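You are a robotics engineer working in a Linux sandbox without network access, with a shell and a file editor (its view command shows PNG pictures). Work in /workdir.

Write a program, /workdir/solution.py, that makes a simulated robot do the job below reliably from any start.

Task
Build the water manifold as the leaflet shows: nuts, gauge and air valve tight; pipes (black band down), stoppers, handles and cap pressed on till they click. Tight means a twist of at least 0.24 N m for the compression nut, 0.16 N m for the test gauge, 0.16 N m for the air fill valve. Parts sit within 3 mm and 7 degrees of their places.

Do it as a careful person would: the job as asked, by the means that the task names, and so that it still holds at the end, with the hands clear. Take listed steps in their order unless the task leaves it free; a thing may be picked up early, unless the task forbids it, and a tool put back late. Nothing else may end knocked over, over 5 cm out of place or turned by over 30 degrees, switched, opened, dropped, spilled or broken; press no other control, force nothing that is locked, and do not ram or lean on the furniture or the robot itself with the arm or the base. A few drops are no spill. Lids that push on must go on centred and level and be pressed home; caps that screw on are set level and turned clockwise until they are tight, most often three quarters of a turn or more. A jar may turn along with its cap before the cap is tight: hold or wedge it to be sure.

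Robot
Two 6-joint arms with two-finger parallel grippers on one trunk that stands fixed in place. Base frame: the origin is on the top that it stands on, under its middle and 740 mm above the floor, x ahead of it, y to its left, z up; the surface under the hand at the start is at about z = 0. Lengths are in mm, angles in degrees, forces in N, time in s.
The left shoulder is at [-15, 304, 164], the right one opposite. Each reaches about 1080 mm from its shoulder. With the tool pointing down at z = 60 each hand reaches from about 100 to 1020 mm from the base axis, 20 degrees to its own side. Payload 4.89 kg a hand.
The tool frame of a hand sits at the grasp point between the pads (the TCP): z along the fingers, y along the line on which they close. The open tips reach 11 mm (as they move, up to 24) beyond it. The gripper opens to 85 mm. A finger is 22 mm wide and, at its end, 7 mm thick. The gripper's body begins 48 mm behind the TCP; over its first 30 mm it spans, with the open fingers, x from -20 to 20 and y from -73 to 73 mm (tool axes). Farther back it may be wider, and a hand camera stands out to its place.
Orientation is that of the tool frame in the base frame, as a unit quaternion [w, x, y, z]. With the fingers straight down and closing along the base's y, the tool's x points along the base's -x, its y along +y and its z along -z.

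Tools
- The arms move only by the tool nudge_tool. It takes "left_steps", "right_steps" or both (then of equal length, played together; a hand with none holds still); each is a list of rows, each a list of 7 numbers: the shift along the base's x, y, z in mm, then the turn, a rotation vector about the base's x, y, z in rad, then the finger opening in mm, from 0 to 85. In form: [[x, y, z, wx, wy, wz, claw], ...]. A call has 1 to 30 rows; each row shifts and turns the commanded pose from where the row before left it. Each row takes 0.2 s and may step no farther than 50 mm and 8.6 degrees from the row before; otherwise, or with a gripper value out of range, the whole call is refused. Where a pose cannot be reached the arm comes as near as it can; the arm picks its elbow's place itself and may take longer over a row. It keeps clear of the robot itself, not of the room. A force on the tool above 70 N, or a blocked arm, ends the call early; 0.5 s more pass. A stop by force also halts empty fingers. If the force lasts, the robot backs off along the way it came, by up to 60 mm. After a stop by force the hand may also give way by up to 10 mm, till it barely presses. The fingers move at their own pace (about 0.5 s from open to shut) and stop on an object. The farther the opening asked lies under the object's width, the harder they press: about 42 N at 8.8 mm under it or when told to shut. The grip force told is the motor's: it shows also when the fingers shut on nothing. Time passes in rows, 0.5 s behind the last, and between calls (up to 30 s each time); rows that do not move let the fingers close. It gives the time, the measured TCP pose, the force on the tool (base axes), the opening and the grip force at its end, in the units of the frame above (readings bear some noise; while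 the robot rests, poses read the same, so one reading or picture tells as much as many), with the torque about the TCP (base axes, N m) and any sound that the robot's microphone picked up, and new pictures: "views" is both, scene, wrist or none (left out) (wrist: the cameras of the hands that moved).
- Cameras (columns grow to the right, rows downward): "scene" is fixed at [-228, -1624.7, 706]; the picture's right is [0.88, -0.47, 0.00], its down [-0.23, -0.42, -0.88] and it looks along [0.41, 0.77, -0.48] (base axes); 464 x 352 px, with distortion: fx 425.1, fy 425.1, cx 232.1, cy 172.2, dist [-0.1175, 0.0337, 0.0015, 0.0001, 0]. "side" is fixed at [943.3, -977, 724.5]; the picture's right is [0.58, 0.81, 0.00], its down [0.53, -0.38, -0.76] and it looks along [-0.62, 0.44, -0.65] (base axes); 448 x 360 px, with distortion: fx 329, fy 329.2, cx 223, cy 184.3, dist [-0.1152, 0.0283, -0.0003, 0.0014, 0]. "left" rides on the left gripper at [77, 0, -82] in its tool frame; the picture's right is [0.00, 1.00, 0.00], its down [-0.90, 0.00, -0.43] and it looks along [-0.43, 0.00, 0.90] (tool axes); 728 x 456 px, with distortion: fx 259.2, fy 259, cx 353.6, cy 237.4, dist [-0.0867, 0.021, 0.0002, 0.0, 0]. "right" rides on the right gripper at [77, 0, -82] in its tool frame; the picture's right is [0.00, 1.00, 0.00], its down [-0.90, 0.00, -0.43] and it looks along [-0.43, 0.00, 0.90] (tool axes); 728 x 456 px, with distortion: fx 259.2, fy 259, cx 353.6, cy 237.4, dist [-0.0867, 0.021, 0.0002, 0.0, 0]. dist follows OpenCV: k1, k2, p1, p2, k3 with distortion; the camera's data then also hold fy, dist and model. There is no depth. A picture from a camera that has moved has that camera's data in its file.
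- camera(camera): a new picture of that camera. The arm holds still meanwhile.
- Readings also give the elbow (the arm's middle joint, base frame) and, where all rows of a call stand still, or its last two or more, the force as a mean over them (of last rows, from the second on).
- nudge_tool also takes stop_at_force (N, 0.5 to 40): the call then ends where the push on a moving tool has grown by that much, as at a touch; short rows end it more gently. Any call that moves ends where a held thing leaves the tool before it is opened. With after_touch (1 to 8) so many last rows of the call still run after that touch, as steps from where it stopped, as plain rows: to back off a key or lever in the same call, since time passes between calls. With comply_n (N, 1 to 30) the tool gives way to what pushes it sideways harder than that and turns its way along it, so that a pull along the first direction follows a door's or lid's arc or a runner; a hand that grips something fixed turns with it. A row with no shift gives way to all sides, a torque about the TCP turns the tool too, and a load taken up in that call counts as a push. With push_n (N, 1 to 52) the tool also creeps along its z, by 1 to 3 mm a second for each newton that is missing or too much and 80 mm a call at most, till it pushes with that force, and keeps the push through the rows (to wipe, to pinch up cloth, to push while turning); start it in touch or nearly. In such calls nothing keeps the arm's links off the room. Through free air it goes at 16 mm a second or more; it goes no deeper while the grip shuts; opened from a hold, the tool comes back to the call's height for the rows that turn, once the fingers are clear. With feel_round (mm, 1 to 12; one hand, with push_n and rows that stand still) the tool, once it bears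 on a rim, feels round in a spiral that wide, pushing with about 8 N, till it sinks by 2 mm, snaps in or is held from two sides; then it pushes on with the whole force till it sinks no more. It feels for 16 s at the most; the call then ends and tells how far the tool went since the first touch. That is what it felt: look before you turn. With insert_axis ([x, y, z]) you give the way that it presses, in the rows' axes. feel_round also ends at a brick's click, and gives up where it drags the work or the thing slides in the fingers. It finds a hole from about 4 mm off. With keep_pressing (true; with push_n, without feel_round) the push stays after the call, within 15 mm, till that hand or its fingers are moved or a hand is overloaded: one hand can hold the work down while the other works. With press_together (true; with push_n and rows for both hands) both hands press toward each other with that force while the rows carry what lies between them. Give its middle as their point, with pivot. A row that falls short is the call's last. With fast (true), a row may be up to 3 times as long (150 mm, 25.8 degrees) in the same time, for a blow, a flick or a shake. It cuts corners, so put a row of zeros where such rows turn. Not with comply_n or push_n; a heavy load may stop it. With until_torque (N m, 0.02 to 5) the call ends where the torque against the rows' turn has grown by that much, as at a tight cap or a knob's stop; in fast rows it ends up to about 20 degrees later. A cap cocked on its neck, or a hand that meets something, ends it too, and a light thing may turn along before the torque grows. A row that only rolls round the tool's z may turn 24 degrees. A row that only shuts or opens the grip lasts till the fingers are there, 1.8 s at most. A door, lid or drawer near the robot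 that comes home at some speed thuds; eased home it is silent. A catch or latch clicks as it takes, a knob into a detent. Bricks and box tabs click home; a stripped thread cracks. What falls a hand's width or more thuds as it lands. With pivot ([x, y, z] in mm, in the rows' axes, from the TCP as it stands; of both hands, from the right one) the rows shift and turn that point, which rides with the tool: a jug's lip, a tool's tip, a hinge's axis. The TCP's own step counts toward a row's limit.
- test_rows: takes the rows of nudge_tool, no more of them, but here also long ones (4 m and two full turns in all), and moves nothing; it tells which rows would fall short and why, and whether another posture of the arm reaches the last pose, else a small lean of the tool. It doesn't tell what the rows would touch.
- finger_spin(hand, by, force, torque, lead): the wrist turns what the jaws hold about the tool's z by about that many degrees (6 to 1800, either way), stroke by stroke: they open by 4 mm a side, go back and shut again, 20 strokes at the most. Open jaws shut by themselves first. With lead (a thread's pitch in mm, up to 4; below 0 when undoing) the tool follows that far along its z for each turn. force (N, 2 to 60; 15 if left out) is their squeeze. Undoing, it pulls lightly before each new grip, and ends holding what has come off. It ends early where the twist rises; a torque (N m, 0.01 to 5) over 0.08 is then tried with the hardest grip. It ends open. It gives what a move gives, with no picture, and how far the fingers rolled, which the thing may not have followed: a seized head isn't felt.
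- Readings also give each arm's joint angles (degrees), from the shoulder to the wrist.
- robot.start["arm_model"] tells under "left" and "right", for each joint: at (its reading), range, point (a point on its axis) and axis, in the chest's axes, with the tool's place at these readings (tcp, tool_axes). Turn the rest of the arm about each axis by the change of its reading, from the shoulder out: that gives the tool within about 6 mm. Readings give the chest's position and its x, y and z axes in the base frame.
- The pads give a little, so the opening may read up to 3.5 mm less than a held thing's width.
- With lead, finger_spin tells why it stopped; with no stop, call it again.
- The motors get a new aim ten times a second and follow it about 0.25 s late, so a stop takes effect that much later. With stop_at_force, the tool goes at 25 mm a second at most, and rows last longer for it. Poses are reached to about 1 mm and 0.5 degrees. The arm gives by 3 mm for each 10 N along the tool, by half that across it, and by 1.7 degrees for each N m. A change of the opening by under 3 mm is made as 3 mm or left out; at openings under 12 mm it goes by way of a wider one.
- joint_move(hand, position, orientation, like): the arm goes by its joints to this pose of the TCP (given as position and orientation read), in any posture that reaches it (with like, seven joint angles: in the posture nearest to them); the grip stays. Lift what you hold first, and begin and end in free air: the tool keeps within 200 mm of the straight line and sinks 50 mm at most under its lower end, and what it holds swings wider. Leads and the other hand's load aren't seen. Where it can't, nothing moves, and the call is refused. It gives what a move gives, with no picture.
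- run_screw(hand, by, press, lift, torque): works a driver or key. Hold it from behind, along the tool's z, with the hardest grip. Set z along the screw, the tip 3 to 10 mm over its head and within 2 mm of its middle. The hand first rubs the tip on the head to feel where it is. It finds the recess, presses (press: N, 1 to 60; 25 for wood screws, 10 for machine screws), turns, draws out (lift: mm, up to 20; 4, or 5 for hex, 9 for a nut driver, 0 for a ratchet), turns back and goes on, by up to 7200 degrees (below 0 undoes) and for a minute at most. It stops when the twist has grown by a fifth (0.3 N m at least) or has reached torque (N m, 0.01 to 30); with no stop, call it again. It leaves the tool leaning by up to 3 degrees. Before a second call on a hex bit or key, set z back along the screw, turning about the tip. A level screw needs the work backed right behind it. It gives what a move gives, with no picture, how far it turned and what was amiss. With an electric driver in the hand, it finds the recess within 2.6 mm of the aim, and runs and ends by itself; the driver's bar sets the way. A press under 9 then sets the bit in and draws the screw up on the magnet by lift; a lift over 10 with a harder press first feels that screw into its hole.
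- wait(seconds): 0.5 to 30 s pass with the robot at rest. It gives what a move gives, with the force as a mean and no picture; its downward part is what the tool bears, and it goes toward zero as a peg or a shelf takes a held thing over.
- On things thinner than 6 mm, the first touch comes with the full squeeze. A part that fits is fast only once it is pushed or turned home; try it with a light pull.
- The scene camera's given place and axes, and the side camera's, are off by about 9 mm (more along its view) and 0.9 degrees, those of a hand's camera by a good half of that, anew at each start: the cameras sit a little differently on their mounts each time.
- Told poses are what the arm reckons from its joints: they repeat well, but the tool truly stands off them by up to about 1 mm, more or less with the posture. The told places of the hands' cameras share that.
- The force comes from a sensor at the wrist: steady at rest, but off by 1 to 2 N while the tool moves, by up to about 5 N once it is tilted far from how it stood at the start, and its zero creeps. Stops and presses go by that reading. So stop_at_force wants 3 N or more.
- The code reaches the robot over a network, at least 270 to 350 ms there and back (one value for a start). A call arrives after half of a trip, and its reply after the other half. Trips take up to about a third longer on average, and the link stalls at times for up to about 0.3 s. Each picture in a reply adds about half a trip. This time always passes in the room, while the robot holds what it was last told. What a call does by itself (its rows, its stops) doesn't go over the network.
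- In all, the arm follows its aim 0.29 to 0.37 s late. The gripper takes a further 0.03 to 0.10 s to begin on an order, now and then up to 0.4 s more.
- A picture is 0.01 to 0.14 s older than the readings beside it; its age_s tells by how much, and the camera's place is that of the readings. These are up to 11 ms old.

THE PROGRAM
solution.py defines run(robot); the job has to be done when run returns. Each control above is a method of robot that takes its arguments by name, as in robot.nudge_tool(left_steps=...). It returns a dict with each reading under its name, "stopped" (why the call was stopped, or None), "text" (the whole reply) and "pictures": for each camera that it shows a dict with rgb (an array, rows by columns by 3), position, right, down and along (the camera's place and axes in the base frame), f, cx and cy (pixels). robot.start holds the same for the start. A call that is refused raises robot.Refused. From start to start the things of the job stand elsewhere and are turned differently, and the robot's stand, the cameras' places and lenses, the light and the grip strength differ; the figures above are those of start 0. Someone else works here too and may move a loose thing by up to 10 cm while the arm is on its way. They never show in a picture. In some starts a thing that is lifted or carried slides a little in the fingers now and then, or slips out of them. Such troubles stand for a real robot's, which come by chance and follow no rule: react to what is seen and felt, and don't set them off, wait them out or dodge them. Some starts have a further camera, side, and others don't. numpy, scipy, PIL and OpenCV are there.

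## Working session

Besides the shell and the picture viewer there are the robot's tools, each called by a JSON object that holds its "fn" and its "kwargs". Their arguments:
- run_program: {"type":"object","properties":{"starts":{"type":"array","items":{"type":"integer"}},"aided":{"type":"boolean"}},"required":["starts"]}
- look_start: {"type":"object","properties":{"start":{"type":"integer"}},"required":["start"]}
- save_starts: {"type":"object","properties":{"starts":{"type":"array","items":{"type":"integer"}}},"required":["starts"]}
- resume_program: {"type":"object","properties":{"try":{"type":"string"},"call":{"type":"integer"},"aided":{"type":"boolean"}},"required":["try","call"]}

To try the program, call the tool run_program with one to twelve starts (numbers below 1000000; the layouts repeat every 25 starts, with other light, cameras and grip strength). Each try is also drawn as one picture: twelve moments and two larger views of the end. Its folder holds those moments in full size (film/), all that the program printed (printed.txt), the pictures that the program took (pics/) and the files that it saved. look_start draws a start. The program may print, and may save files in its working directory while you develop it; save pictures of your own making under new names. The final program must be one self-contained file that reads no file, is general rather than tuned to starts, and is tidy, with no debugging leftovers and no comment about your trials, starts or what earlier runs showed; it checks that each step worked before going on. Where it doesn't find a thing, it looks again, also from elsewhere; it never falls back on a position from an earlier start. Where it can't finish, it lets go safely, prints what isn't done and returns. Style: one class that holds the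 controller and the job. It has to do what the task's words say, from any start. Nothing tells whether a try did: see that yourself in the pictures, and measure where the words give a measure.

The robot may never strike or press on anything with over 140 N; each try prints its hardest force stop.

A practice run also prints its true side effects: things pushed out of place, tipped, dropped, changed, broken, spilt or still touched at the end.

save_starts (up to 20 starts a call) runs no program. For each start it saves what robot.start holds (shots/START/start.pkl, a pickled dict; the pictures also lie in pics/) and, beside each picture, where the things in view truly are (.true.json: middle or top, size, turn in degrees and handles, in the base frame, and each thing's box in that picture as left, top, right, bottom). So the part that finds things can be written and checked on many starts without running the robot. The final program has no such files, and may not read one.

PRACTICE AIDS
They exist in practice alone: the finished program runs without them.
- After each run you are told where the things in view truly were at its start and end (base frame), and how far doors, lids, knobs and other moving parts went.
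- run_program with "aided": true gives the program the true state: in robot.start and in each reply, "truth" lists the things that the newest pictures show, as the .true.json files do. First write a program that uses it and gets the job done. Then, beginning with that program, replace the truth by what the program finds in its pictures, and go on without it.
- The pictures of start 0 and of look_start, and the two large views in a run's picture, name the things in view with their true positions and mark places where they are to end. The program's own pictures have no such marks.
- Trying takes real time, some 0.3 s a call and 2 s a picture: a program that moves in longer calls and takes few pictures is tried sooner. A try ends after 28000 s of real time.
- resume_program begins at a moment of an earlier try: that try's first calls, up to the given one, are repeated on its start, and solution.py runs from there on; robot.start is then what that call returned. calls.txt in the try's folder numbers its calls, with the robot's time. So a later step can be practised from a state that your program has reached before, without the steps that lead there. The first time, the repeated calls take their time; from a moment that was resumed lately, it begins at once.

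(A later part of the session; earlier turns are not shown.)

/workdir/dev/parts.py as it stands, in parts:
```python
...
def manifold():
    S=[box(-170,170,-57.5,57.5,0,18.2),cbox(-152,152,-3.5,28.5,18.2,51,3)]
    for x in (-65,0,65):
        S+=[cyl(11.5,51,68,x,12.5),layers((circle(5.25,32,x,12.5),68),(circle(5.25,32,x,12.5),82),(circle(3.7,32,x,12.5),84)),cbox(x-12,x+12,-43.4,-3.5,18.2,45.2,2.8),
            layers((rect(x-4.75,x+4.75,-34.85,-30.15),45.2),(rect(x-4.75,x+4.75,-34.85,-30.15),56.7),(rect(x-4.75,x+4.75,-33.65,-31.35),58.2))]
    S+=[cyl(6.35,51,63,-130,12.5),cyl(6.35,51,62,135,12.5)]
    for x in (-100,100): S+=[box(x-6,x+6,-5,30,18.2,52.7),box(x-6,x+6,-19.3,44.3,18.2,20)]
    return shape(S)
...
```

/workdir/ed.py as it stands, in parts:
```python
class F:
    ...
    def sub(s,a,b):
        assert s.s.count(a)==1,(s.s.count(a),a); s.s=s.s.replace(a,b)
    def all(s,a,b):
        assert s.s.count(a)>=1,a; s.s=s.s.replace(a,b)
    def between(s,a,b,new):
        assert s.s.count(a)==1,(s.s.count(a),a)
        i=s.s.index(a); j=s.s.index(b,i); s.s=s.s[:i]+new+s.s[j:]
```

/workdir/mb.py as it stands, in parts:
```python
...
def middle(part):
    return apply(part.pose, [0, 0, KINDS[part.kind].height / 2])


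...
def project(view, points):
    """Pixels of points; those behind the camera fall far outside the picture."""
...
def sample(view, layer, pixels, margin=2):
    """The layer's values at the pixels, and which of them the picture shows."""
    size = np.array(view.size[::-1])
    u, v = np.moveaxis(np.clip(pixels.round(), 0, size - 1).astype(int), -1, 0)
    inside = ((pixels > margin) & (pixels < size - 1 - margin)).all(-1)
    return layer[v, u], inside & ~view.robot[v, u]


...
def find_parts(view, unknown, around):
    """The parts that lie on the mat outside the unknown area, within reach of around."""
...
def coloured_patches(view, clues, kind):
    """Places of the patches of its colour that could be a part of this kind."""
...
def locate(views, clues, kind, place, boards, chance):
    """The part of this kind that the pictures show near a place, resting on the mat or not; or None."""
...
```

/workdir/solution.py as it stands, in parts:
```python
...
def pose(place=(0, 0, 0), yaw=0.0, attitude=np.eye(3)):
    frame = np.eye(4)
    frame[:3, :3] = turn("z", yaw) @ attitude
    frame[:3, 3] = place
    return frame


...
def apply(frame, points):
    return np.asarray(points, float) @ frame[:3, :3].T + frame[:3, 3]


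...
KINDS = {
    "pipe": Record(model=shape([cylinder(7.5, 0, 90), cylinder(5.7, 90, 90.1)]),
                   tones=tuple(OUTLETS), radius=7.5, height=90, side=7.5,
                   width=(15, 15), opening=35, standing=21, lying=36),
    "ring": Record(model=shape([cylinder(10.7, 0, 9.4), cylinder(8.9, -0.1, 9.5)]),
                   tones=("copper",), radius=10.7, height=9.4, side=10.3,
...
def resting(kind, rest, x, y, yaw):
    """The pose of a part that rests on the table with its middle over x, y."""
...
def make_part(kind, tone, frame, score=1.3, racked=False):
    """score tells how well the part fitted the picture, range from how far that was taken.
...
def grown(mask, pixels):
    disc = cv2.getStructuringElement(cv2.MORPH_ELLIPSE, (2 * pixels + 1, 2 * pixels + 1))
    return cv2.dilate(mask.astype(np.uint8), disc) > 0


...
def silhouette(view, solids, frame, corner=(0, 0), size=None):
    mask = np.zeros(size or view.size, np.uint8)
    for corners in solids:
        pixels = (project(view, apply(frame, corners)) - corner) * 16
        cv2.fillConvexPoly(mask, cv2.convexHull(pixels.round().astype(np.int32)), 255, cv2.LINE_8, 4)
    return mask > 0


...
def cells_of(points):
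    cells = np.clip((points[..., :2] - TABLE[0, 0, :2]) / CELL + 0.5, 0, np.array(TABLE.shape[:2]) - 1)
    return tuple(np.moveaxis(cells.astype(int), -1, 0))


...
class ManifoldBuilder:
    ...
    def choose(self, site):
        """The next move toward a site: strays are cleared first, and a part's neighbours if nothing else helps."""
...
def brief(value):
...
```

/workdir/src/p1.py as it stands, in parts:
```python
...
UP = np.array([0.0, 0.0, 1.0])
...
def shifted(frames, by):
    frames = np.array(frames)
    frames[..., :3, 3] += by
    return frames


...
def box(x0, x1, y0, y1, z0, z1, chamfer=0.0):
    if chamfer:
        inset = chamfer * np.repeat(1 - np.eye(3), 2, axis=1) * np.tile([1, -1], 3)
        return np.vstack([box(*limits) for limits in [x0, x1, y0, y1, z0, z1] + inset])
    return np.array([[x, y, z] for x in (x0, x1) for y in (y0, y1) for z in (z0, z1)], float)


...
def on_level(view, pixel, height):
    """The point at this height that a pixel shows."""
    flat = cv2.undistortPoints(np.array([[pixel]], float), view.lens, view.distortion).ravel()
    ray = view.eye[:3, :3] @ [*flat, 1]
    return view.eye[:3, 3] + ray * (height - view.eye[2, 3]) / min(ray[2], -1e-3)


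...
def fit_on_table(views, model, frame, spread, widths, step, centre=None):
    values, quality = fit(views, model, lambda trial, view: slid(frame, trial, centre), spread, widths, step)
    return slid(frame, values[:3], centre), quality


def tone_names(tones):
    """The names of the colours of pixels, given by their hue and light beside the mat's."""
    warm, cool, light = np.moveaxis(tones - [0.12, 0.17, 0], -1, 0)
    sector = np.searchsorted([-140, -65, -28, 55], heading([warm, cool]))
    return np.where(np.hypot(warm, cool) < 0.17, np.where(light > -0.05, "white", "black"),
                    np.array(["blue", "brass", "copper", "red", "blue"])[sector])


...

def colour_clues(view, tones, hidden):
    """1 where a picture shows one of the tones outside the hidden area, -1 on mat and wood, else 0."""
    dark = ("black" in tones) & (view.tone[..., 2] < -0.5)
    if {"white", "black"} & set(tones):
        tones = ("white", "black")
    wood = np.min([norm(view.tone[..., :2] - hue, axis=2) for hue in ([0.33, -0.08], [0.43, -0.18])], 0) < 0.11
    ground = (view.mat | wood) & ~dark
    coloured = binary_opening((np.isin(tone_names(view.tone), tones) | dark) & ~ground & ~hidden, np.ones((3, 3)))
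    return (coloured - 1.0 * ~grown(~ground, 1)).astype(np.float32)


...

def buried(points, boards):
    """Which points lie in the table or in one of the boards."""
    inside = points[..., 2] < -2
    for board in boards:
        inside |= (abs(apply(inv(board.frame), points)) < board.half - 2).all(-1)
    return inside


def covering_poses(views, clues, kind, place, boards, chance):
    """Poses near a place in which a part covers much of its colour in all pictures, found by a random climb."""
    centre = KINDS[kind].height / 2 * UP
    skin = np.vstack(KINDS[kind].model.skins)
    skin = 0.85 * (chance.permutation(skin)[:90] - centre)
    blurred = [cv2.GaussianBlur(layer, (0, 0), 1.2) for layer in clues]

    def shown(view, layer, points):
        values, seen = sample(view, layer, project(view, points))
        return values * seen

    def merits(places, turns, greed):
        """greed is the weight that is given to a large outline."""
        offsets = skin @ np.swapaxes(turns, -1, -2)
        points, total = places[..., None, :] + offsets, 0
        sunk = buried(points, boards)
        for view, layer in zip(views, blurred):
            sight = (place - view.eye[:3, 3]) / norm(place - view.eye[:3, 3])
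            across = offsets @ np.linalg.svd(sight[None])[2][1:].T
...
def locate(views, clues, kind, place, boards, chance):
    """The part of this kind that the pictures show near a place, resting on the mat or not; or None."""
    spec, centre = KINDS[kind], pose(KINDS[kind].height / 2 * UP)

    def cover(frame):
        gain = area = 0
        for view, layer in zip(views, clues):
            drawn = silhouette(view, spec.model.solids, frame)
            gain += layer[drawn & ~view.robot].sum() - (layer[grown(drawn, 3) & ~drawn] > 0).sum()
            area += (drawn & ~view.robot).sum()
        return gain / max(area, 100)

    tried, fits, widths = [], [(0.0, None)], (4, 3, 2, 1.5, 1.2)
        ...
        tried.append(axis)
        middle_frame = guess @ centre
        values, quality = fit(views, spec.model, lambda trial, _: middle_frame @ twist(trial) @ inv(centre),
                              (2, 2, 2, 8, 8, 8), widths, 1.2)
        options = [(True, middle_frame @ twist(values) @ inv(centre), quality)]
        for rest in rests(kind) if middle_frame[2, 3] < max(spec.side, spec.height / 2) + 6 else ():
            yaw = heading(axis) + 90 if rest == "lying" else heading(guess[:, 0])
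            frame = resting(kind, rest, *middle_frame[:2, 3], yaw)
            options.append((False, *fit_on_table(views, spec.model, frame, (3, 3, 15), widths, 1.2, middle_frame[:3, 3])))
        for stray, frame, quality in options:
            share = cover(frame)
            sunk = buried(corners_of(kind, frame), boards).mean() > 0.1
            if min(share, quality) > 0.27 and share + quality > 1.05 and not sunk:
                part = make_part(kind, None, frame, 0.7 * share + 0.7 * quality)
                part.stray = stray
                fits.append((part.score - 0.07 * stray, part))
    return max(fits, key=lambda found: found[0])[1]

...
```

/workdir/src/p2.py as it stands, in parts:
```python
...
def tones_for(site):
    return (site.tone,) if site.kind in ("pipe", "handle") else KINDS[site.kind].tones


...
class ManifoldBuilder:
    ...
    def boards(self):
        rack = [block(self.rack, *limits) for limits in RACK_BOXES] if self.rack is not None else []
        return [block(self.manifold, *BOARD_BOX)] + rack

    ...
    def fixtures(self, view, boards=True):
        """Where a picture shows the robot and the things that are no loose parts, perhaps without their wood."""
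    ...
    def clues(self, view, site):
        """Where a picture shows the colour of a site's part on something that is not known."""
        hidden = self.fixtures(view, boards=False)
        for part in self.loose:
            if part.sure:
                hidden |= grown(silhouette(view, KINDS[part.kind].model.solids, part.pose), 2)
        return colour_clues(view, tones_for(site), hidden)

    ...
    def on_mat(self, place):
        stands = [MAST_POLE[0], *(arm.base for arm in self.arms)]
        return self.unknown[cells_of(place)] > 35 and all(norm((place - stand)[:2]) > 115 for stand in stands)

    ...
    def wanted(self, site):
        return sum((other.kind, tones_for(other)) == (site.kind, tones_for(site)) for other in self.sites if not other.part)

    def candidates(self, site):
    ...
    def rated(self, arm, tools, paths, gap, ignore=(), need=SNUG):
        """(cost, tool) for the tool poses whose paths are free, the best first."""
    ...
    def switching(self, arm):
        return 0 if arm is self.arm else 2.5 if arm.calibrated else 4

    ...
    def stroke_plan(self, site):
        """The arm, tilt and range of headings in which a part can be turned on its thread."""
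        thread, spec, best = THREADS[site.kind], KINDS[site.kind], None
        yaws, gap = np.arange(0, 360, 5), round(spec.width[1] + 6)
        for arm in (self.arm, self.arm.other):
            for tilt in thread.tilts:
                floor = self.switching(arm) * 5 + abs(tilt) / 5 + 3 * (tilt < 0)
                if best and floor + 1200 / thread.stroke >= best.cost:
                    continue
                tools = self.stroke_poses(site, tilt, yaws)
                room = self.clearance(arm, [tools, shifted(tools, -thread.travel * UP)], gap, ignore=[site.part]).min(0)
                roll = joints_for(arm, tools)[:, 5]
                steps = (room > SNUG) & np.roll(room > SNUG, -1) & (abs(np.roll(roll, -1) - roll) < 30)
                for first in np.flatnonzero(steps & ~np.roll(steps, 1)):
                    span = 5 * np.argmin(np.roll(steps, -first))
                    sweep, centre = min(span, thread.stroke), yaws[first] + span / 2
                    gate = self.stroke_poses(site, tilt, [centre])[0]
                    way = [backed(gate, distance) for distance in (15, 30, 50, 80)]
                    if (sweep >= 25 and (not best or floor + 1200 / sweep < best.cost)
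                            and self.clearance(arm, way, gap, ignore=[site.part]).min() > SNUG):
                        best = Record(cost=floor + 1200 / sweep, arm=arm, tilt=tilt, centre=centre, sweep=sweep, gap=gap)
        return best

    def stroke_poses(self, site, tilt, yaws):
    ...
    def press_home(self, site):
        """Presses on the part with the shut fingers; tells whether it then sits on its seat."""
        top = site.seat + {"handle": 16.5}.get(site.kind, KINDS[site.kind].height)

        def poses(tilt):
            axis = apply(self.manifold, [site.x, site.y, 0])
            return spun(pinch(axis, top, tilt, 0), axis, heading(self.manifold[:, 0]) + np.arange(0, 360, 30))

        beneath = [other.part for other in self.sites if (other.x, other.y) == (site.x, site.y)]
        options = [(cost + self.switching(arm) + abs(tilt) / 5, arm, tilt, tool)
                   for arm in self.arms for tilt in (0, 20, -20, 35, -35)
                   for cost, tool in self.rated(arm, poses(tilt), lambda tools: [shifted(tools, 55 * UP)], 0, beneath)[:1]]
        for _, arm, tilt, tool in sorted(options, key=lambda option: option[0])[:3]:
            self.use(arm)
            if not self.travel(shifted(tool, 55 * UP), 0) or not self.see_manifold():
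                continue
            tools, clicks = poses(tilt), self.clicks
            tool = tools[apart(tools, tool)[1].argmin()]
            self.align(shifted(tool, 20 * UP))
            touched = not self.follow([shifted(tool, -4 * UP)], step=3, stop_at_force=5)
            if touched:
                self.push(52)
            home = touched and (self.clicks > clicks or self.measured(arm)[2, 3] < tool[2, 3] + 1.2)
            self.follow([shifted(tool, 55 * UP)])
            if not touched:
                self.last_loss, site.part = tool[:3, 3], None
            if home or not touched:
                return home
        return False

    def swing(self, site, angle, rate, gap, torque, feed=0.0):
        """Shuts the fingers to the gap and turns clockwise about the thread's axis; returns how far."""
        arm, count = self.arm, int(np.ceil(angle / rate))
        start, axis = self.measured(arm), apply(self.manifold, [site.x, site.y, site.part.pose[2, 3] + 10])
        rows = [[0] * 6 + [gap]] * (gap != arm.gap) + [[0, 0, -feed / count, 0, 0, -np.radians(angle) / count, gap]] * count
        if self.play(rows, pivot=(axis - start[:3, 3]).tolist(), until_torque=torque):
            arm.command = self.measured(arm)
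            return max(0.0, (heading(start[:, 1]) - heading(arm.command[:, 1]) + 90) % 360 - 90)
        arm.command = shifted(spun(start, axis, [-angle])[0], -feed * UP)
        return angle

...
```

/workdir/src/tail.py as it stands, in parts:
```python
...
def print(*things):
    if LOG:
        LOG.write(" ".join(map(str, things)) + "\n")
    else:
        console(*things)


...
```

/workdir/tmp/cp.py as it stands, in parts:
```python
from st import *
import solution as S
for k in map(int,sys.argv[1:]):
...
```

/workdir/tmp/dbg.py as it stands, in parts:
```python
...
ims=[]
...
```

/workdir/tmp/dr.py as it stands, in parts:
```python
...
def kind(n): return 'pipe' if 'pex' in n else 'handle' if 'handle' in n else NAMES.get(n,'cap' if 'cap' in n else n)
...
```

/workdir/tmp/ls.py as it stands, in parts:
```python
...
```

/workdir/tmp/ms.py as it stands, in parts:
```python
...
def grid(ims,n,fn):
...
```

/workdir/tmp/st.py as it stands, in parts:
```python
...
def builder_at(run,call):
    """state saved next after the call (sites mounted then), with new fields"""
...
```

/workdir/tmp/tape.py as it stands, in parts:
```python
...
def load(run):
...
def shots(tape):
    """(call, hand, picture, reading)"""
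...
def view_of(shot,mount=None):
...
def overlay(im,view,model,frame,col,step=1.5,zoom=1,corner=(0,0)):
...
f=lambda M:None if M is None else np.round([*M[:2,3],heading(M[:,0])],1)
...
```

```bash
cd /workdir; python3 - <<'EOF'
from ed import F
with F('p1.py') as f:
    f.sub('''            options.append((False, *fit_on_table(views, spec.model, frame, (3, 3, 15), widths, 1.2, middle_frame[:3, 3])))
''','''            frame, quality = fit_on_table(views, spec.model, frame, (3, 3, 15), widths, 1.2, middle_frame[:3, 3])
            options.append((False, frame, quality))
''')
with F('p2.py') as f:
    f.sub('''        return sum((other.kind, tones_for(other)) == (site.kind, tones_for(site)) for other in self.sites if not other.part)
''','''        empty = [other for other in self.sites if not other.part]
        return sum(other.kind == site.kind and tones_for(other) == tones_for(site) for other in empty)
''')
    f.sub('''                        best = Record(cost=floor + 1200 / sweep, arm=arm, tilt=tilt, centre=centre, sweep=sweep, gap=gap)
''','''                        best = Record(cost=floor + 1200 / sweep, arm=arm, tilt=tilt, centre=centre, sweep=sweep,
                                      gap=gap)
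''')
    f.sub('''        beneath = [other.part for other in self.sites if (other.x, other.y) == (site.x, site.y)]
        options = [(cost + self.switching(arm) + abs(tilt) / 5, arm, tilt, tool)
                   for arm in self.arms for tilt in (0, 20, -20, 35, -35)
                   for cost, tool in self.rated(arm, poses(tilt), lambda tools: [shifted(tools, 55 * UP)], 0, beneath)[:1]]
''','''        def above(tools):
            return [shifted(tools, 55 * UP)]

        beneath = [other.part for other in self.sites if (other.x, other.y) == (site.x, site.y)]
        options = [(cost + self.switching(arm) + abs(tilt) / 5, arm, tilt, tool)
                   for arm in self.arms for tilt in (0, 20, -20, 35, -35)
                   for cost, tool in self.rated(arm, poses(tilt), above, 0, beneath)[:1]]
''')
    f.sub('''        rows = [[0] * 6 + [gap]] * (gap != arm.gap) + [[0, 0, -feed / count, 0, 0, -np.radians(angle) / count, gap]] * count
''','''        rows = [[0] * 6 + [gap]] * (gap != arm.gap)
        rows += [[0, 0, -feed / count, 0, 0, -np.radians(angle) / count, gap]] * count
''')
EOF
./mk.sh drop; sed -n 50,70p runs/013_start242/log.txt; tail -5 runs/013_start242/log.txt; cd tmp; OMP_NUM_THREADS=1 python3 cp.py 7 4 1
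```

```text
built drop
< search = False cpu 2.5
< survey = None cpu 10.3
manifold [278.2 -90.0 0.0 yaw -90.1] rack [303.6 242.1 0.0 yaw 86.2] easel [510.0 -85.0 0.0 yaw 1.5]
     brass cap standing [394.8 343.5] dir -1 r400 s1.24
     white gauge standing [ 409.1 -296.3] dir -0 r355 s1.26
     blue handle lying [ 224.3 -502.5] dir -110 r377 s1.21
     white handle lying [ 423.2 -479.6] dir 62 r380 s1.23
     red handle lying [ 117.  -274.8] dir -123 r377 s1.19
     brass nut standing [ 137.3 -155.6] dir -1 r283 s1.43
     brass nut standing [ 208.8 -419. ] dir 0 r337 s1.39
     brass nut standing [ 324.6 -426.4] dir -0 r346 s1.41
     white pipe standing [300.4 192.2] dir 0 r300 s1.30
     red pipe standing [303.6 242.1] dir 0 r300 s1.30
     blue pipe standing [306.9 292. ] dir 0 r300 s1.30
     copper ring standing [ 294.9 -333.2] dir -1 r385 s1.26
     copper ring standing [ 455.9 -128. ] dir 0 r323 s1.21
     copper ring standing [ 356.9 -526.4] dir -1 r377 s1.21
     black stopper lying [362.2 -78.7] dir 57 r293 s1.22
     black stopper lying [393.9 289.6] dir -147 r379 s1.14
     brass valve lying [478.8 251.8] dir 16 r368 s1.28
> complete(white pipe)
> park()
   #534 t1231 l 30r g59  -> [503.2 773.8 428.2] yaw -27 tilt -0 gap 59.1 F [-0.3, 0.2, -0.4] Tz 0.02
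   #535 t1238 l 28r g59  -> [-223.7 699.4 400.7] yaw -205 tilt -0 gap 59.1 F [-0.6, 0.3, -0.2] Tz 0.01
< park = None cpu 0.6
manifold [277.8 -86.8 0.0 yaw -89.1] rack [303.0 242.0 0.0 yaw 86.0] easel [510.0 -85.0 0.0 yaw 1.5]
7 | white pipe | stray | c0 1s plan right direct=False cost=2.5 w=(5, np.float64(15.907182457993486)) white pipe standing [359.3 -14.5] dir 136 r100 s0.76 EX STRAY z66.3 up1.00 tool [359.0 -14.7 112.3] yaw 0 tilt 2 rest [130.0 -124.7 0.1 yaw 136.1] standing
4 | red handle | stray | c0 3s plan right direct=False cost=13.1 w=(5, np.float64(28.231922045682296)) red handle lying [354.8  -8.5] dir -70 r100 s1.04 EX STRAY z19.1 up-0.32 tool [372.2 -2.1 38.4] yaw 20 tilt 45 rest [126.9 103.6 23.7 yaw 34.0] lying
1 | white handle | lying | c0 1s None | c1 1s None | c2 4s plan right direct=False cost=6.7 w=(5, np.float64(42.000000000000014)) white handle lying [215.5 -20.2] dir 5 r100 s0.94 EX STRAY z7.0 up0.00 tool [210.8 -20.6 26.7] yaw 5 tilt 2 rest [430.3 -65.0 7.0 yaw 90.0] lying
```

```bash
cd /workdir/tmp; python3 ls.py 013 | grep 242; grep -n "stopper" ../runs/013_start242/log.txt | cut -c1-150 | head -30; python3 - <<'EOF'
import json,glob
for fn in glob.glob('/workdir/shots/17/pics/*.true.json'):
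    t=json.load(open(fn)); t=t if isinstance(t,list) else t.get('things',t)
    print(fn[-22:],[(x['name'],x.get('middle',x.get('top'))) for x in t if 'stop' in x['name']])
EOF
```

```text
013_start242 wpi:33F rpi:71IBPF2 bpi:30F2 wri:29F rri:26 bri:30 wnu:246 rnu:28 bnu:26 wst:41PF2 rst:41NF bst:16 wha:52IBF rha:58SF2 bha:157T2SNkF va:28F ca:198T3S5I2B2F3 ga:39kF []
67:     black stopper lying [362.2 -78.7] dir 57 r293 s1.22
68:     black stopper lying [393.9 289.6] dir -147 r379 s1.14
553:> complete(white stopper)
556:> best_plan(white stopper)
557:< best_plan = plan right direct=True cost=9.0 w=(20, 21.5) black stopper lying [393.5 289.3] dir -147 r255 s1.20 tool [383.0 282.4 28.2] yaw 33 ti
558:> take(plan right direct=True cost=9.0 w=(20, 21.5) black stopper lying [393.5 289.3] dir -147 r255 s1.20 tool [383.0 282.4 28.2] yaw 33 tilt -35)
560:> measure(black stopper lying [393.5 289.3] dir -147 r255 s1.20)
563:  measured black stopper lying [395.2 290.3] dir -147 r179 s1.20
570:> insert(white stopper)
571:> bring(white stopper)
581:> lead_home(white stopper, [297.2 -107.4 183.9 yaw 104.9], 3)
588:> press_home(white stopper)
603:> complete(red stopper)
606:> best_plan(red stopper)
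610:> best_plan(red stopper)
611:< best_plan = plan right direct=True cost=10.4 w=(20, 21.5) black stopper lying [362.4 -77.8] dir 57 r175 s1.19 tool [373.6 -60.9 24.9] yaw 57 til
612:> take(plan right direct=True cost=10.4 w=(20, 21.5) black stopper lying [362.4 -77.8] dir 57 r175 s1.19 tool [373.6 -60.9 24.9] yaw 57 tilt 55)
614:> measure(black stopper lying [362.4 -77.8] dir 57 r175 s1.19)
617:  measured black stopper lying [362.  -78.8] dir 57 r183 s1.18
623:> insert(red stopper)
624:> bring(red stopper)
635:> lead_home(red stopper, [292.5 -39.8 192.4 yaw -90.1], 3)
644:> complete(blue stopper)
647:SKIP blue stopper no blue stopper is to be found
ics/000_side.true.json [('pipe stopper', None), ('pipe stopper', None), ('pipe stopper', None)]
cs/000_scene.true.json [('pipe stopper', None), ('pipe stopper', None), ('pipe stopper', None)]
cs/000_right.true.json [('pipe stopper', None), ('pipe stopper', None), ('pipe stopper', None)]
ics/000_left.true.json [('pipe stopper', None), ('pipe stopper', None), ('pipe stopper', None)]
```

```bash
cd /workdir/tmp; OMP_NUM_THREADS=1 python3 - <<'EOF'
import json,glob
from st import *
t=json.load(open('/workdir/shots/17/pics/000_scene.true.json')); t=t if isinstance(t,list) else t.get('things',t)
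S=[x for x in t if 'stop' in x['name']]; print(S)
key=[k for k in S[0] if isinstance(S[0][k],list) and len(S[0][k])==3][0]
b=builder_at('013_start242',0); known=[middle(p) for p in b.loose if p.kind=='stopper']
c=np.array([x[key] for x in S if min(norm((np.array(x[key])-k)[:2]) for k in known)>20][0],float); c[2]=10; print(c)
site=[s for s in b.sites if s.kind=='stopper'][0]; ims=[]; V=[]
for s in shots(load('013_start242'))[:40]:
    if norm(np.array(s[2]['position'])-c)>600: continue
    v=view_of(s,b.arms[0].mount); u=project(v,c)
    if not sample(v,v.mat,u,10)[1]: continue
    P=[p for p in coloured_patches(v,b.clues(v,site),'stopper') if norm((p-c)[:2])<30]
    found=[p for p in find_parts(v,b.fixtures(v),b.manifold[:3,3]) if norm(middle(p)-c)<20]
    print(s[0],round(norm(v.eye[:3,3]-c)),u.round(),[b.on_mat(p) for p in P],[(p.kind,round(p.score,2)) for p in found])
    h=40; x0,y0=np.clip(u.astype(int)-h,0,[728-2*h,456-2*h]); im=v.bgr.copy(); cs,_=cv2.findContours(b.fixtures(v).astype(np.uint8),cv2.RETR_LIST,cv2.CHAIN_APPROX_NONE); cv2.drawContours(im,cs,-1,(255,255,0),1)
    ims.append(cv2.resize(im[y0:y0+2*h,x0:x0+2*h],(200,200))); V.append(v)
V.sort(key=lambda v:norm(v.eye[:3,3]-c)); p=locate(V[:3],[b.clues(v,site) for v in V[:3]],'stopper',c,b.boards(),b.chance); print(p and (middle(p),p.score,p.stray))
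from ms import grid; grid(ims[:16],8,'b.png')
EOF
```

```text
[{'name': 'pipe stopper', 'centre': [224.0, 338.0, 11.0], 'size': [21.0, 21.0, 27.0], 'yaw': 85.0, 'tilt': 90, 'foot_top_z': [0.0, 21.0], 'box': [370, 246, 384, 258]}, {'name': 'pipe stopper', 'centre': [362.0, -78.0, 11.0], 'size': [21.0, 21.0, 27.0], 'yaw': -123.0, 'tilt': 90, 'foot_top_z': [0.0, 21.0], 'box': [206, 201, 214, 211]}, {'name': 'pipe stopper', 'centre': [393.0, 290.0, 11.0], 'size': [21.0, 21.0, 27.0], 'yaw': 33.0, 'tilt': 90, 'foot_top_z': [0.0, 21.0], 'box': [313, 273, 323, 288]}]
[224. 338.  10.]
9 531 [717. 120.] [True] []
18 396 [468.  97.] [True] []
24 554 [642. 229.] [] []
28 420 [515. 229.] [True] []
36 379 [385. 221.] [True] []
42 303 [488. 295.] [True, np.False_] []
48 541 [584. 371.] [] []
64 474 [314. 335.] [True] []
66 476 [386. 338.] [True] []
70 427 [222. 264.] [True] []
87 529 [492. 348.] [True] []
100 598 [604. 392.] [] []
114 568 [562. 344.] [] []
127 512 [554. 360.] [True] []
160 516 [704. 208.] [] []
None
```

View /workdir/tmp/b.png

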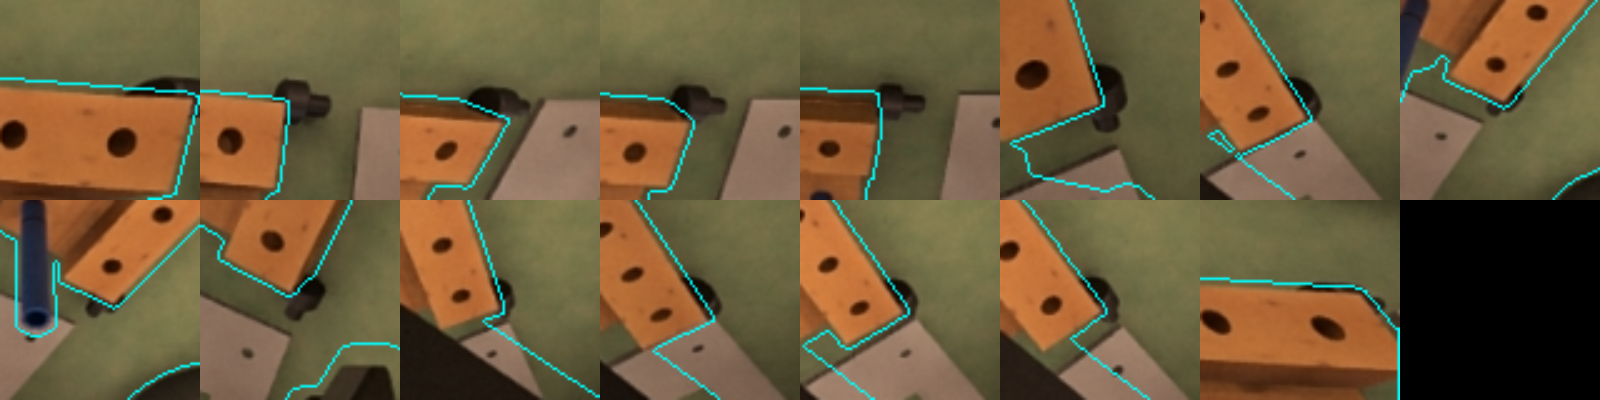

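```bash
cd /workdir/tmp; OMP_NUM_THREADS=1 python3 - <<'EOF'
from st import *
import solution as S
b=builder_at('013_start242',0); c=np.array([224,338,10.]); site=[s for s in b.sites if s.kind=='stopper'][0]; spec=KINDS['stopper']
Sh={s[0]:s for s in shots(load('013_start242'))}
for calls in ((42,36,18),(42,36,28),(36,18,66),(42,36)):
    V=[view_of(Sh[k],b.arms[0].mount) for k in calls]; clues=[b.clues(v,site) for v in V]
    p=locate(V,clues,'stopper',c,b.boards(),b.chance); print(calls,p and (middle(p),p.pose[:3,2].round(2),p.score,p.stray))
V=[view_of(Sh[k],b.arms[0].mount) for k in (42,36,18)]; clues=[b.clues(v,site) for v in V]
def cover(frame):
    gain = area = 0
    for view, layer in zip(V, clues):
        drawn = silhouette(view, spec.model.solids, frame)
        gain += layer[drawn & ~view.robot].sum() - (layer[grown(drawn, 3) & ~drawn] > 0).sum()
        area += (drawn & ~view.robot).sum()
    return gain / max(area, 100)
T=resting('stopper','lying',224,338,-5); T,q=fit_on_table(V,spec.model,T,(3,3,10),(3,2,1.5,1.2),1.2,c); print(apply(T,[0,0,13.5]),T[:3,2],q,cover(T))
ims=[]
for v,l in zip(V,clues):
    h=24; x0,y0=project(v,c).astype(int)-h; im=cv2.resize(np.dstack([((l[y0:y0+2*h,x0:x0+2*h]+1)*100).astype(np.uint8)]*3),(240,240),interpolation=0); overlay(im,v,spec.model,T,(0,0,255),0.5,5,(x0,y0)); ims.append(im)
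    im=cv2.resize(v.bgr[y0:y0+2*h,x0:x0+2*h],(240,240),interpolation=0); overlay(im,v,spec.model,T,(255,255,0),0.5,5,(x0,y0)); ims.append(im)
cv2.imwrite('b.png',np.hstack(ims))
e=builder_at('013_start242',360); p=make_part('stopper','black',T); p.sure=True; e.loose=[o for o in e.loose if o.kind!='stopper']+[p]
site=[s for s in e.sites if s.name=='blue stopper'][0]; print('unknown',e.unknown[cells_of(c)],apply(inv(e.rack),c))
for e.cramped in range(3):
    plan=e.choose(site); print(e.cramped,plan and S.brief(plan))
EOF
```

```text
(42, 36, 18) None
(42, 36, 28) None
(36, 18, 66) None
(42, 36) None
[224.90999532 337.62175918  10.1       ] [-8.54703532e-02 -9.96340714e-01  2.22044605e-16] 0.69491976 0.42728093947606144Traceback (most recent call last):
  File "<stdin>", line 23, in <module>
IndexError: list index out of range
```

View /workdir/tmp/b.png

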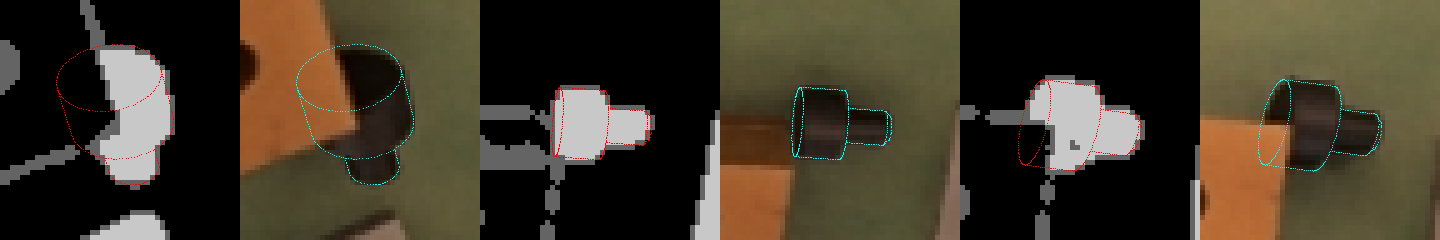

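```bash
cd /workdir; python3 - <<'EOF'
from ed import F
with F('p1.py') as f:
    f.sub('''def covering_poses(views, clues, kind, place, boards, chance):''','''def board_heights(view, boards):
    """The height of the board that each pixel shows; it may hide what lies lower."""
    return np.max([(board.frame[2, 3] + board.half[2])
                   * silhouette(view, [box(-1, 1, -1, 1, -1, 1) * board.half], board.frame) for board in boards], 0)


def covering_poses(views, clues, kind, place, boards, chance):''')
    f.sub('''    blurred = [cv2.GaussianBlur(layer, (0, 0), 1.2) for layer in clues]

    def shown(view, layer, points):
        values, seen = sample(view, layer, project(view, points))
        return values * seen
''','''    blurred = [np.dstack([cv2.GaussianBlur(layer, (0, 0), 1.2), board_heights(view, boards)])
               for view, layer in zip(views, clues)]

    def shown(view, layer, points):
        values, seen = sample(view, layer, project(view, points))
        return values[..., 0] * (seen & ((values[..., 0] > 0) | (values[..., 1] < points[..., 2] + 1)))
''')
    f.sub('''    def cover(frame):
        gain = area = 0
        for view, layer in zip(views, clues):
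            drawn = silhouette(view, spec.model.solids, frame)
            gain += layer[drawn & ~view.robot].sum() - (layer[grown(drawn, 3) & ~drawn] > 0).sum()
            area += (drawn & ~view.robot).sum()
        return gain / max(area, 100)
''','''    screens = [board_heights(view, boards) * (layer < 1) for view, layer in zip(views, clues)]

    def cover(frame):
        gain = area = 0
        for view, layer, screen in zip(views, clues, screens):
            drawn = silhouette(view, spec.model.solids, frame)
            shown = drawn & ~view.robot & (screen < (frame @ centre)[2, 3])
            gain += layer[shown].sum() - (layer[grown(drawn, 3) & ~drawn] > 0).sum()
            area += (shown.sum() + (drawn & ~view.robot).sum()) / 2
        return gain / max(area, 100)
''')
    f.sub('''pose(KINDS[kind].height / 2 * UP)

    screens''','''pose(KINDS[kind].height / 2 * UP)
    screens''')
EOF
./mk.sh drop; cd tmp; export OMP_NUM_THREADS=1; (python3 rep.py 0 1 2 3 4 5 6 7 8 9 10 11 12 > r1.out; timeout 400 python3 fp.py | grep -o "[a-z]* [a-z]* [- ]*[01]\.[0-9]*" >> r1.out) & python3 - <<'EOF'
from st import *
import solution as S
b=builder_at('013_start242',0); c=np.array([224,338,10.]); site=[s for s in b.sites if s.kind=='stopper'][0]; spec=KINDS['stopper']
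Sh={s[0]:s for s in shots(load('013_start242'))}
for calls in ((42,36,18),(42,36,28),(36,18,66),(42,36)):
    V=[view_of(Sh[k],b.arms[0].mount) for k in calls]; clues=[b.clues(v,site) for v in V]
    p=locate(V,clues,'stopper',c,b.boards(),b.chance); print(calls,p and (middle(p),p.pose[:3,2].round(2),p.score,p.stray))
T=resting('stopper','lying',224.9,337.6,-5)
e=builder_at('013_start242',300); p=make_part('stopper','black',T); p.sure=True; e.loose=[o for o in e.loose if o.kind!='stopper']+[p]
site=[s for s in e.sites if s.name=='blue stopper'][0]; print('unknown',e.unknown[cells_of(c)],apply(inv(e.rack),c))
for e.cramped in range(3):
    plan=e.choose(site); print(e.cramped,plan and S.brief(plan))
EOF
wait; cat r1.out
```

```text
built drop
(42, 36, 18) None
(42, 36, 28) None
(36, 18, 66) None
(42, 36) None
unknown 40.311288741492746 [90.28286767 85.47629942 10.        ]
0 None
1 None
2 plan right direct=False cost=7.7 w=(5, np.float64(20.200000000000017)) black stopper lying [224.9 337.6] dir -95 r300 s1.30 EX STRAY z10.1 up0.00 tool [224.9 337.7 28.7] yaw 85 tilt -22 rest [142.7 120.4 10.1 yaw -110.0] lying
0 blue pipe 1mm/-101/-0.0/1.16 1mm/-101/-0.0/1.15 1mm/-101/-0.0/1.13 3mm/-101/0.0/1.08 1mm/-101/-0.0/1.13 1mm/-101/-0.0/1.06 2mm/-101/0.0/1.16
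1 white handle 1mm/4/0.0/0.94 1mm/4/0.0/0.94 1mm/4/0.0/0.93 4mm/3/-0.1/0.74 2mm/5/0.0/0.81 None 1mm/5/0.0/1.00
2 white nut 1mm/79/0.0/1.00 1mm/79/0.0/1.00 1mm/79/0.0/1.00 1mm/79/0.0/0.85 1mm/78/0.0/0.84 1mm/79/0.0/0.94 1mm/79/0.0/0.85
3 white stopper 1mm/128/0.0/1.07 1mm/128/0.0/1.05 1mm/128/0.0/1.05 1mm/128/0.1/1.03 1mm/126/-0.0/1.02 1mm/128/0.0/1.02 1mm/127/0.0/1.02
4 red handle 2mm/-70/-0.3/1.04 2mm/-70/-0.3/1.04 2mm/-70/-0.3/1.04 3mm/-70/-0.3/0.80 1mm/-71/-0.3/1.06 0mm/-71/-0.4/0.78 1mm/-71/-0.3/0.98
5 red pipe 2mm/-4/0.0/1.17 2mm/-4/0.0/1.17 2mm/-4/0.0/1.18 3mm/-4/0.0/1.05 11mm/-160/0.4/0.86 2mm/-4/0.0/1.12 2mm/-5/0.0/1.13
6 white stopper 1mm/9/0.8/0.80 1mm/6/0.9/0.87 1mm/10/0.8/0.81 0mm/11/0.8/0.78 0mm/11/0.8/0.74 None None
7 white pipe 1mm/-159/1.0/0.77 1mm/-139/1.0/0.77 1mm/-155/1.0/0.78 1mm/-151/1.0/0.84 2mm/98/1.0/0.75 1mm/-163/1.0/0.85 2mm/-143/1.0/0.87
8 blue pipe 1mm/62/-0.0/1.21 1mm/62/-0.0/1.21 1mm/62/-0.0/1.21 1mm/62/0.0/1.10 1mm/62/-0.0/1.15 1mm/62/-0.0/1.24 1mm/62/-0.0/1.24
9 white pipe 1mm/169/-0.0/1.22 1mm/169/0.0/1.23 1mm/169/-0.0/1.22 1mm/169/-0.0/1.23 1mm/169/-0.0/1.13 1mm/169/-0.0/1.20 1mm/169/-0.0/1.20
10 white stopper 1mm/-119/-1.0/1.01 1mm/-118/-1.0/1.01 1mm/-124/-1.0/1.01 1mm/-116/-1.0/0.81 2mm/-152/-1.0/0.88 1mm/-115/-1.0/1.02 None
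11 red pipe 1mm/-40/0.0/1.21 1mm/-40/-0.0/1.24 1mm/-40/-0.0/1.24 1mm/-41/-0.0/1.22 1mm/-40/-0.0/1.21 1mm/-40/-0.0/1.23 1mm/-40/0.0/1.02
12 valve 18mm/51/0.0/1.03 18mm/51/0.0/1.03 18mm/51/0.0/1.03 17mm/54/0.0/0.94 18mm/51/0.0/1.04 17mm/54/0.0/1.06 18mm/51/0.0/1.05
```

```bash
cd /workdir; python3 - <<'EOF'
from ed import F
with F('p1.py') as f:
    f.between('''def colour_clues(''','''def buried(''','''def patches(view, mask):
    """The labels of a mask's patches, with the place of each, its distance and its area in square mm."""
    _, labels, stats, centres = cv2.connectedComponentsWithStats(mask.astype(np.uint8))
    places = np.array([on_level(view, centre, 20) for centre in np.nan_to_num(centres)])
    distances = norm(places - view.eye[:3, 3], axis=1)
    return labels, places, distances, stats[:, cv2.CC_STAT_AREA] * (distances / view.lens[0, 0]) ** 2


def colour_clues(view, kind, tones, hidden):
    """1 where a patch outside the hidden area may be such a part, -1 on mat and wood, else 0."""
    dark = ("black" in tones) & (view.tone[..., 2] < -0.5)
    if {"white", "black"} & set(tones):
        tones = ("white", "black")
    wood = np.min([norm(view.tone[..., :2] - hue, axis=2) for hue in ([0.33, -0.08], [0.43, -0.18])], 0) < 0.11
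    ground = (view.mat | wood) & ~dark
    coloured = binary_opening((np.isin(tone_names(view.tone), tones) | dark) & ~ground & ~hidden, np.ones((3, 3)))
    labels, _, _, areas = patches(view, coloured)
    coloured &= areas[labels] < 4 * KINDS[kind].radius * KINDS[kind].height + 2500
    return (coloured - 1.0 * ~grown(~ground, 1)).astype(np.float32)


def coloured_places(view, clues, kind):
    """Places of the patches that are near and large enough to be a part of this kind."""
    _, places, distances, areas = patches(view, clues > 0)
    return places[1:][((distances < 520) & (areas > 0.4 * KINDS[kind].radius * KINDS[kind].height))[1:]]


''')
with F('p2.py') as f:
    f.sub("colour_clues(view, tones_for(site), hidden)","colour_clues(view, site.kind, tones_for(site), hidden)")
    f.all("coloured_patches","coloured_places")
EOF
./mk.sh drop; cd tmp; sed -i 's/coloured_patches/coloured_places/' st.py fp.py; export OMP_NUM_THREADS=1; (python3 rep.py 0 1 2 3 4 5 6 7 8 9 10 11 12 > r1.out) & python3 - <<'EOF'
from st import *
import solution as S
b=builder_at('013_start242',0); c=np.array([224,338,10.]); site=[s for s in b.sites if s.kind=='stopper'][0]; spec=KINDS['stopper']
Sh={s[0]:s for s in shots(load('013_start242'))}
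for calls in ((42,36,18),(42,36,28),(36,18,66),(42,36)):
    V=[view_of(Sh[k],b.arms[0].mount) for k in calls]; clues=[b.clues(v,site) for v in V]
    p=locate(V,clues,'stopper',c,b.boards(),b.chance); print(calls,p and (middle(p),p.pose[:3,2].round(2),p.score,p.stray))
EOF
timeout 400 python3 fp.py | grep -o "[a-z]* [a-z]* [- ]*[01]\.[0-9]*"; wait; cat r1.out
```

```text
built drop
(42, 36, 18) (array([224.93718813, 337.61535148,  10.1       ]), array([-0.08, -1.  ,  0.  ]), np.float64(0.964529287815094), False)
(42, 36, 28) (array([225.15685502, 337.32775442,  10.1       ]), array([-0.06, -1.  ,  0.  ]), np.float64(0.9831730215749725), False)
(36, 18, 66) (array([225.1076052, 337.5491566,  10.1      ]), array([-0.06, -1.  ,  0.  ]), np.float64(0.9205752400290779), False)
(42, 36) (array([225.0634093 , 337.48675742,  10.1       ]), array([-0.07, -1.  ,  0.  ]), np.float64(0.958776561104514), False)
0 blue pipe 1mm/-101/-0.0/1.16 1mm/-101/-0.0/1.15 1mm/-101/-0.0/1.13 3mm/-101/0.0/1.08 1mm/-101/-0.0/1.13 1mm/-101/-0.0/1.06 2mm/-101/0.0/1.16
1 white handle 1mm/4/0.0/0.94 1mm/4/0.0/0.94 1mm/4/0.0/0.93 None 2mm/5/0.0/0.81 None 1mm/5/0.0/1.00
2 white nut 1mm/79/0.0/1.00 1mm/79/0.0/1.00 1mm/79/0.0/1.00 1mm/79/0.0/0.85 1mm/78/0.0/0.84 1mm/79/0.0/0.94 1mm/79/0.0/0.85
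3 white stopper 1mm/128/0.0/1.07 1mm/128/0.0/1.05 1mm/128/0.0/1.05 1mm/128/0.1/1.03 1mm/126/-0.0/1.02 1mm/128/0.0/1.02 1mm/127/0.0/1.02
4 red handle 2mm/-70/-0.3/1.04 2mm/-70/-0.3/1.04 2mm/-70/-0.3/1.04 3mm/-70/-0.3/0.80 1mm/-71/-0.3/1.06 0mm/-71/-0.4/0.78 1mm/-71/-0.3/0.98
5 red pipe 2mm/-4/0.0/1.17 2mm/-4/0.0/1.17 2mm/-4/0.0/1.18 3mm/-4/0.0/1.05 11mm/-160/0.4/0.86 2mm/-4/0.0/1.12 2mm/-5/0.0/1.13
6 white stopper 1mm/9/0.8/0.80 1mm/6/0.9/0.87 1mm/10/0.8/0.81 0mm/11/0.8/0.78 0mm/11/0.8/0.74 None None
7 white pipe 1mm/-159/1.0/0.77 1mm/-139/1.0/0.77 1mm/-155/1.0/0.78 None None 1mm/-163/1.0/0.85 2mm/-143/1.0/0.87
8 blue pipe 1mm/62/-0.0/1.21 1mm/62/-0.0/1.21 1mm/62/-0.0/1.21 1mm/62/0.0/1.10 1mm/62/-0.0/1.15 1mm/62/-0.0/1.24 1mm/62/-0.0/1.24
9 white pipe 1mm/169/-0.0/1.22 1mm/169/0.0/1.23 1mm/169/-0.0/1.22 1mm/169/-0.0/1.23 1mm/169/-0.0/1.13 1mm/169/-0.0/1.20 1mm/169/-0.0/1.20
10 white stopper 1mm/-119/-1.0/1.01 1mm/-118/-1.0/1.01 1mm/-124/-1.0/1.01 1mm/-116/-1.0/0.81 2mm/-152/-1.0/0.88 1mm/-115/-1.0/1.02 None
11 red pipe 1mm/-40/0.0/1.21 1mm/-40/-0.0/1.24 1mm/-40/-0.0/1.24 1mm/-41/-0.0/1.22 1mm/-40/-0.0/1.21 1mm/-40/-0.0/1.23 1mm/-40/0.0/1.02
12 valve 18mm/51/0.0/1.03 18mm/51/0.0/1.03 18mm/51/0.0/1.03 17mm/54/0.0/0.94 18mm/51/0.0/1.04 17mm/54/0.0/1.06 18mm/51/0.0/1.05
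```

```bash
cd /workdir; python3 - <<'EOF'
from ed import F
with F('p1.py') as f:
    f.sub("places = np.array([on_level(view, centre, 20) for","places = np.array([on_level(view, centre, 12) for")
with F('p2.py') as f:
    f.sub("self.unknown[cells_of(place)] > 35 and","self.unknown[cells_of(place)] > 25 and")
EOF
./mk.sh drop; rm -rf tmp/src_014; cp -r src tmp/src_014; cd tmp; OMP_NUM_THREADS=1 timeout 400 python3 fp.py | grep -o "[a-z]* [a-z]* [- ]*[01]\.[0-9]*"
```

```text
built drop
```

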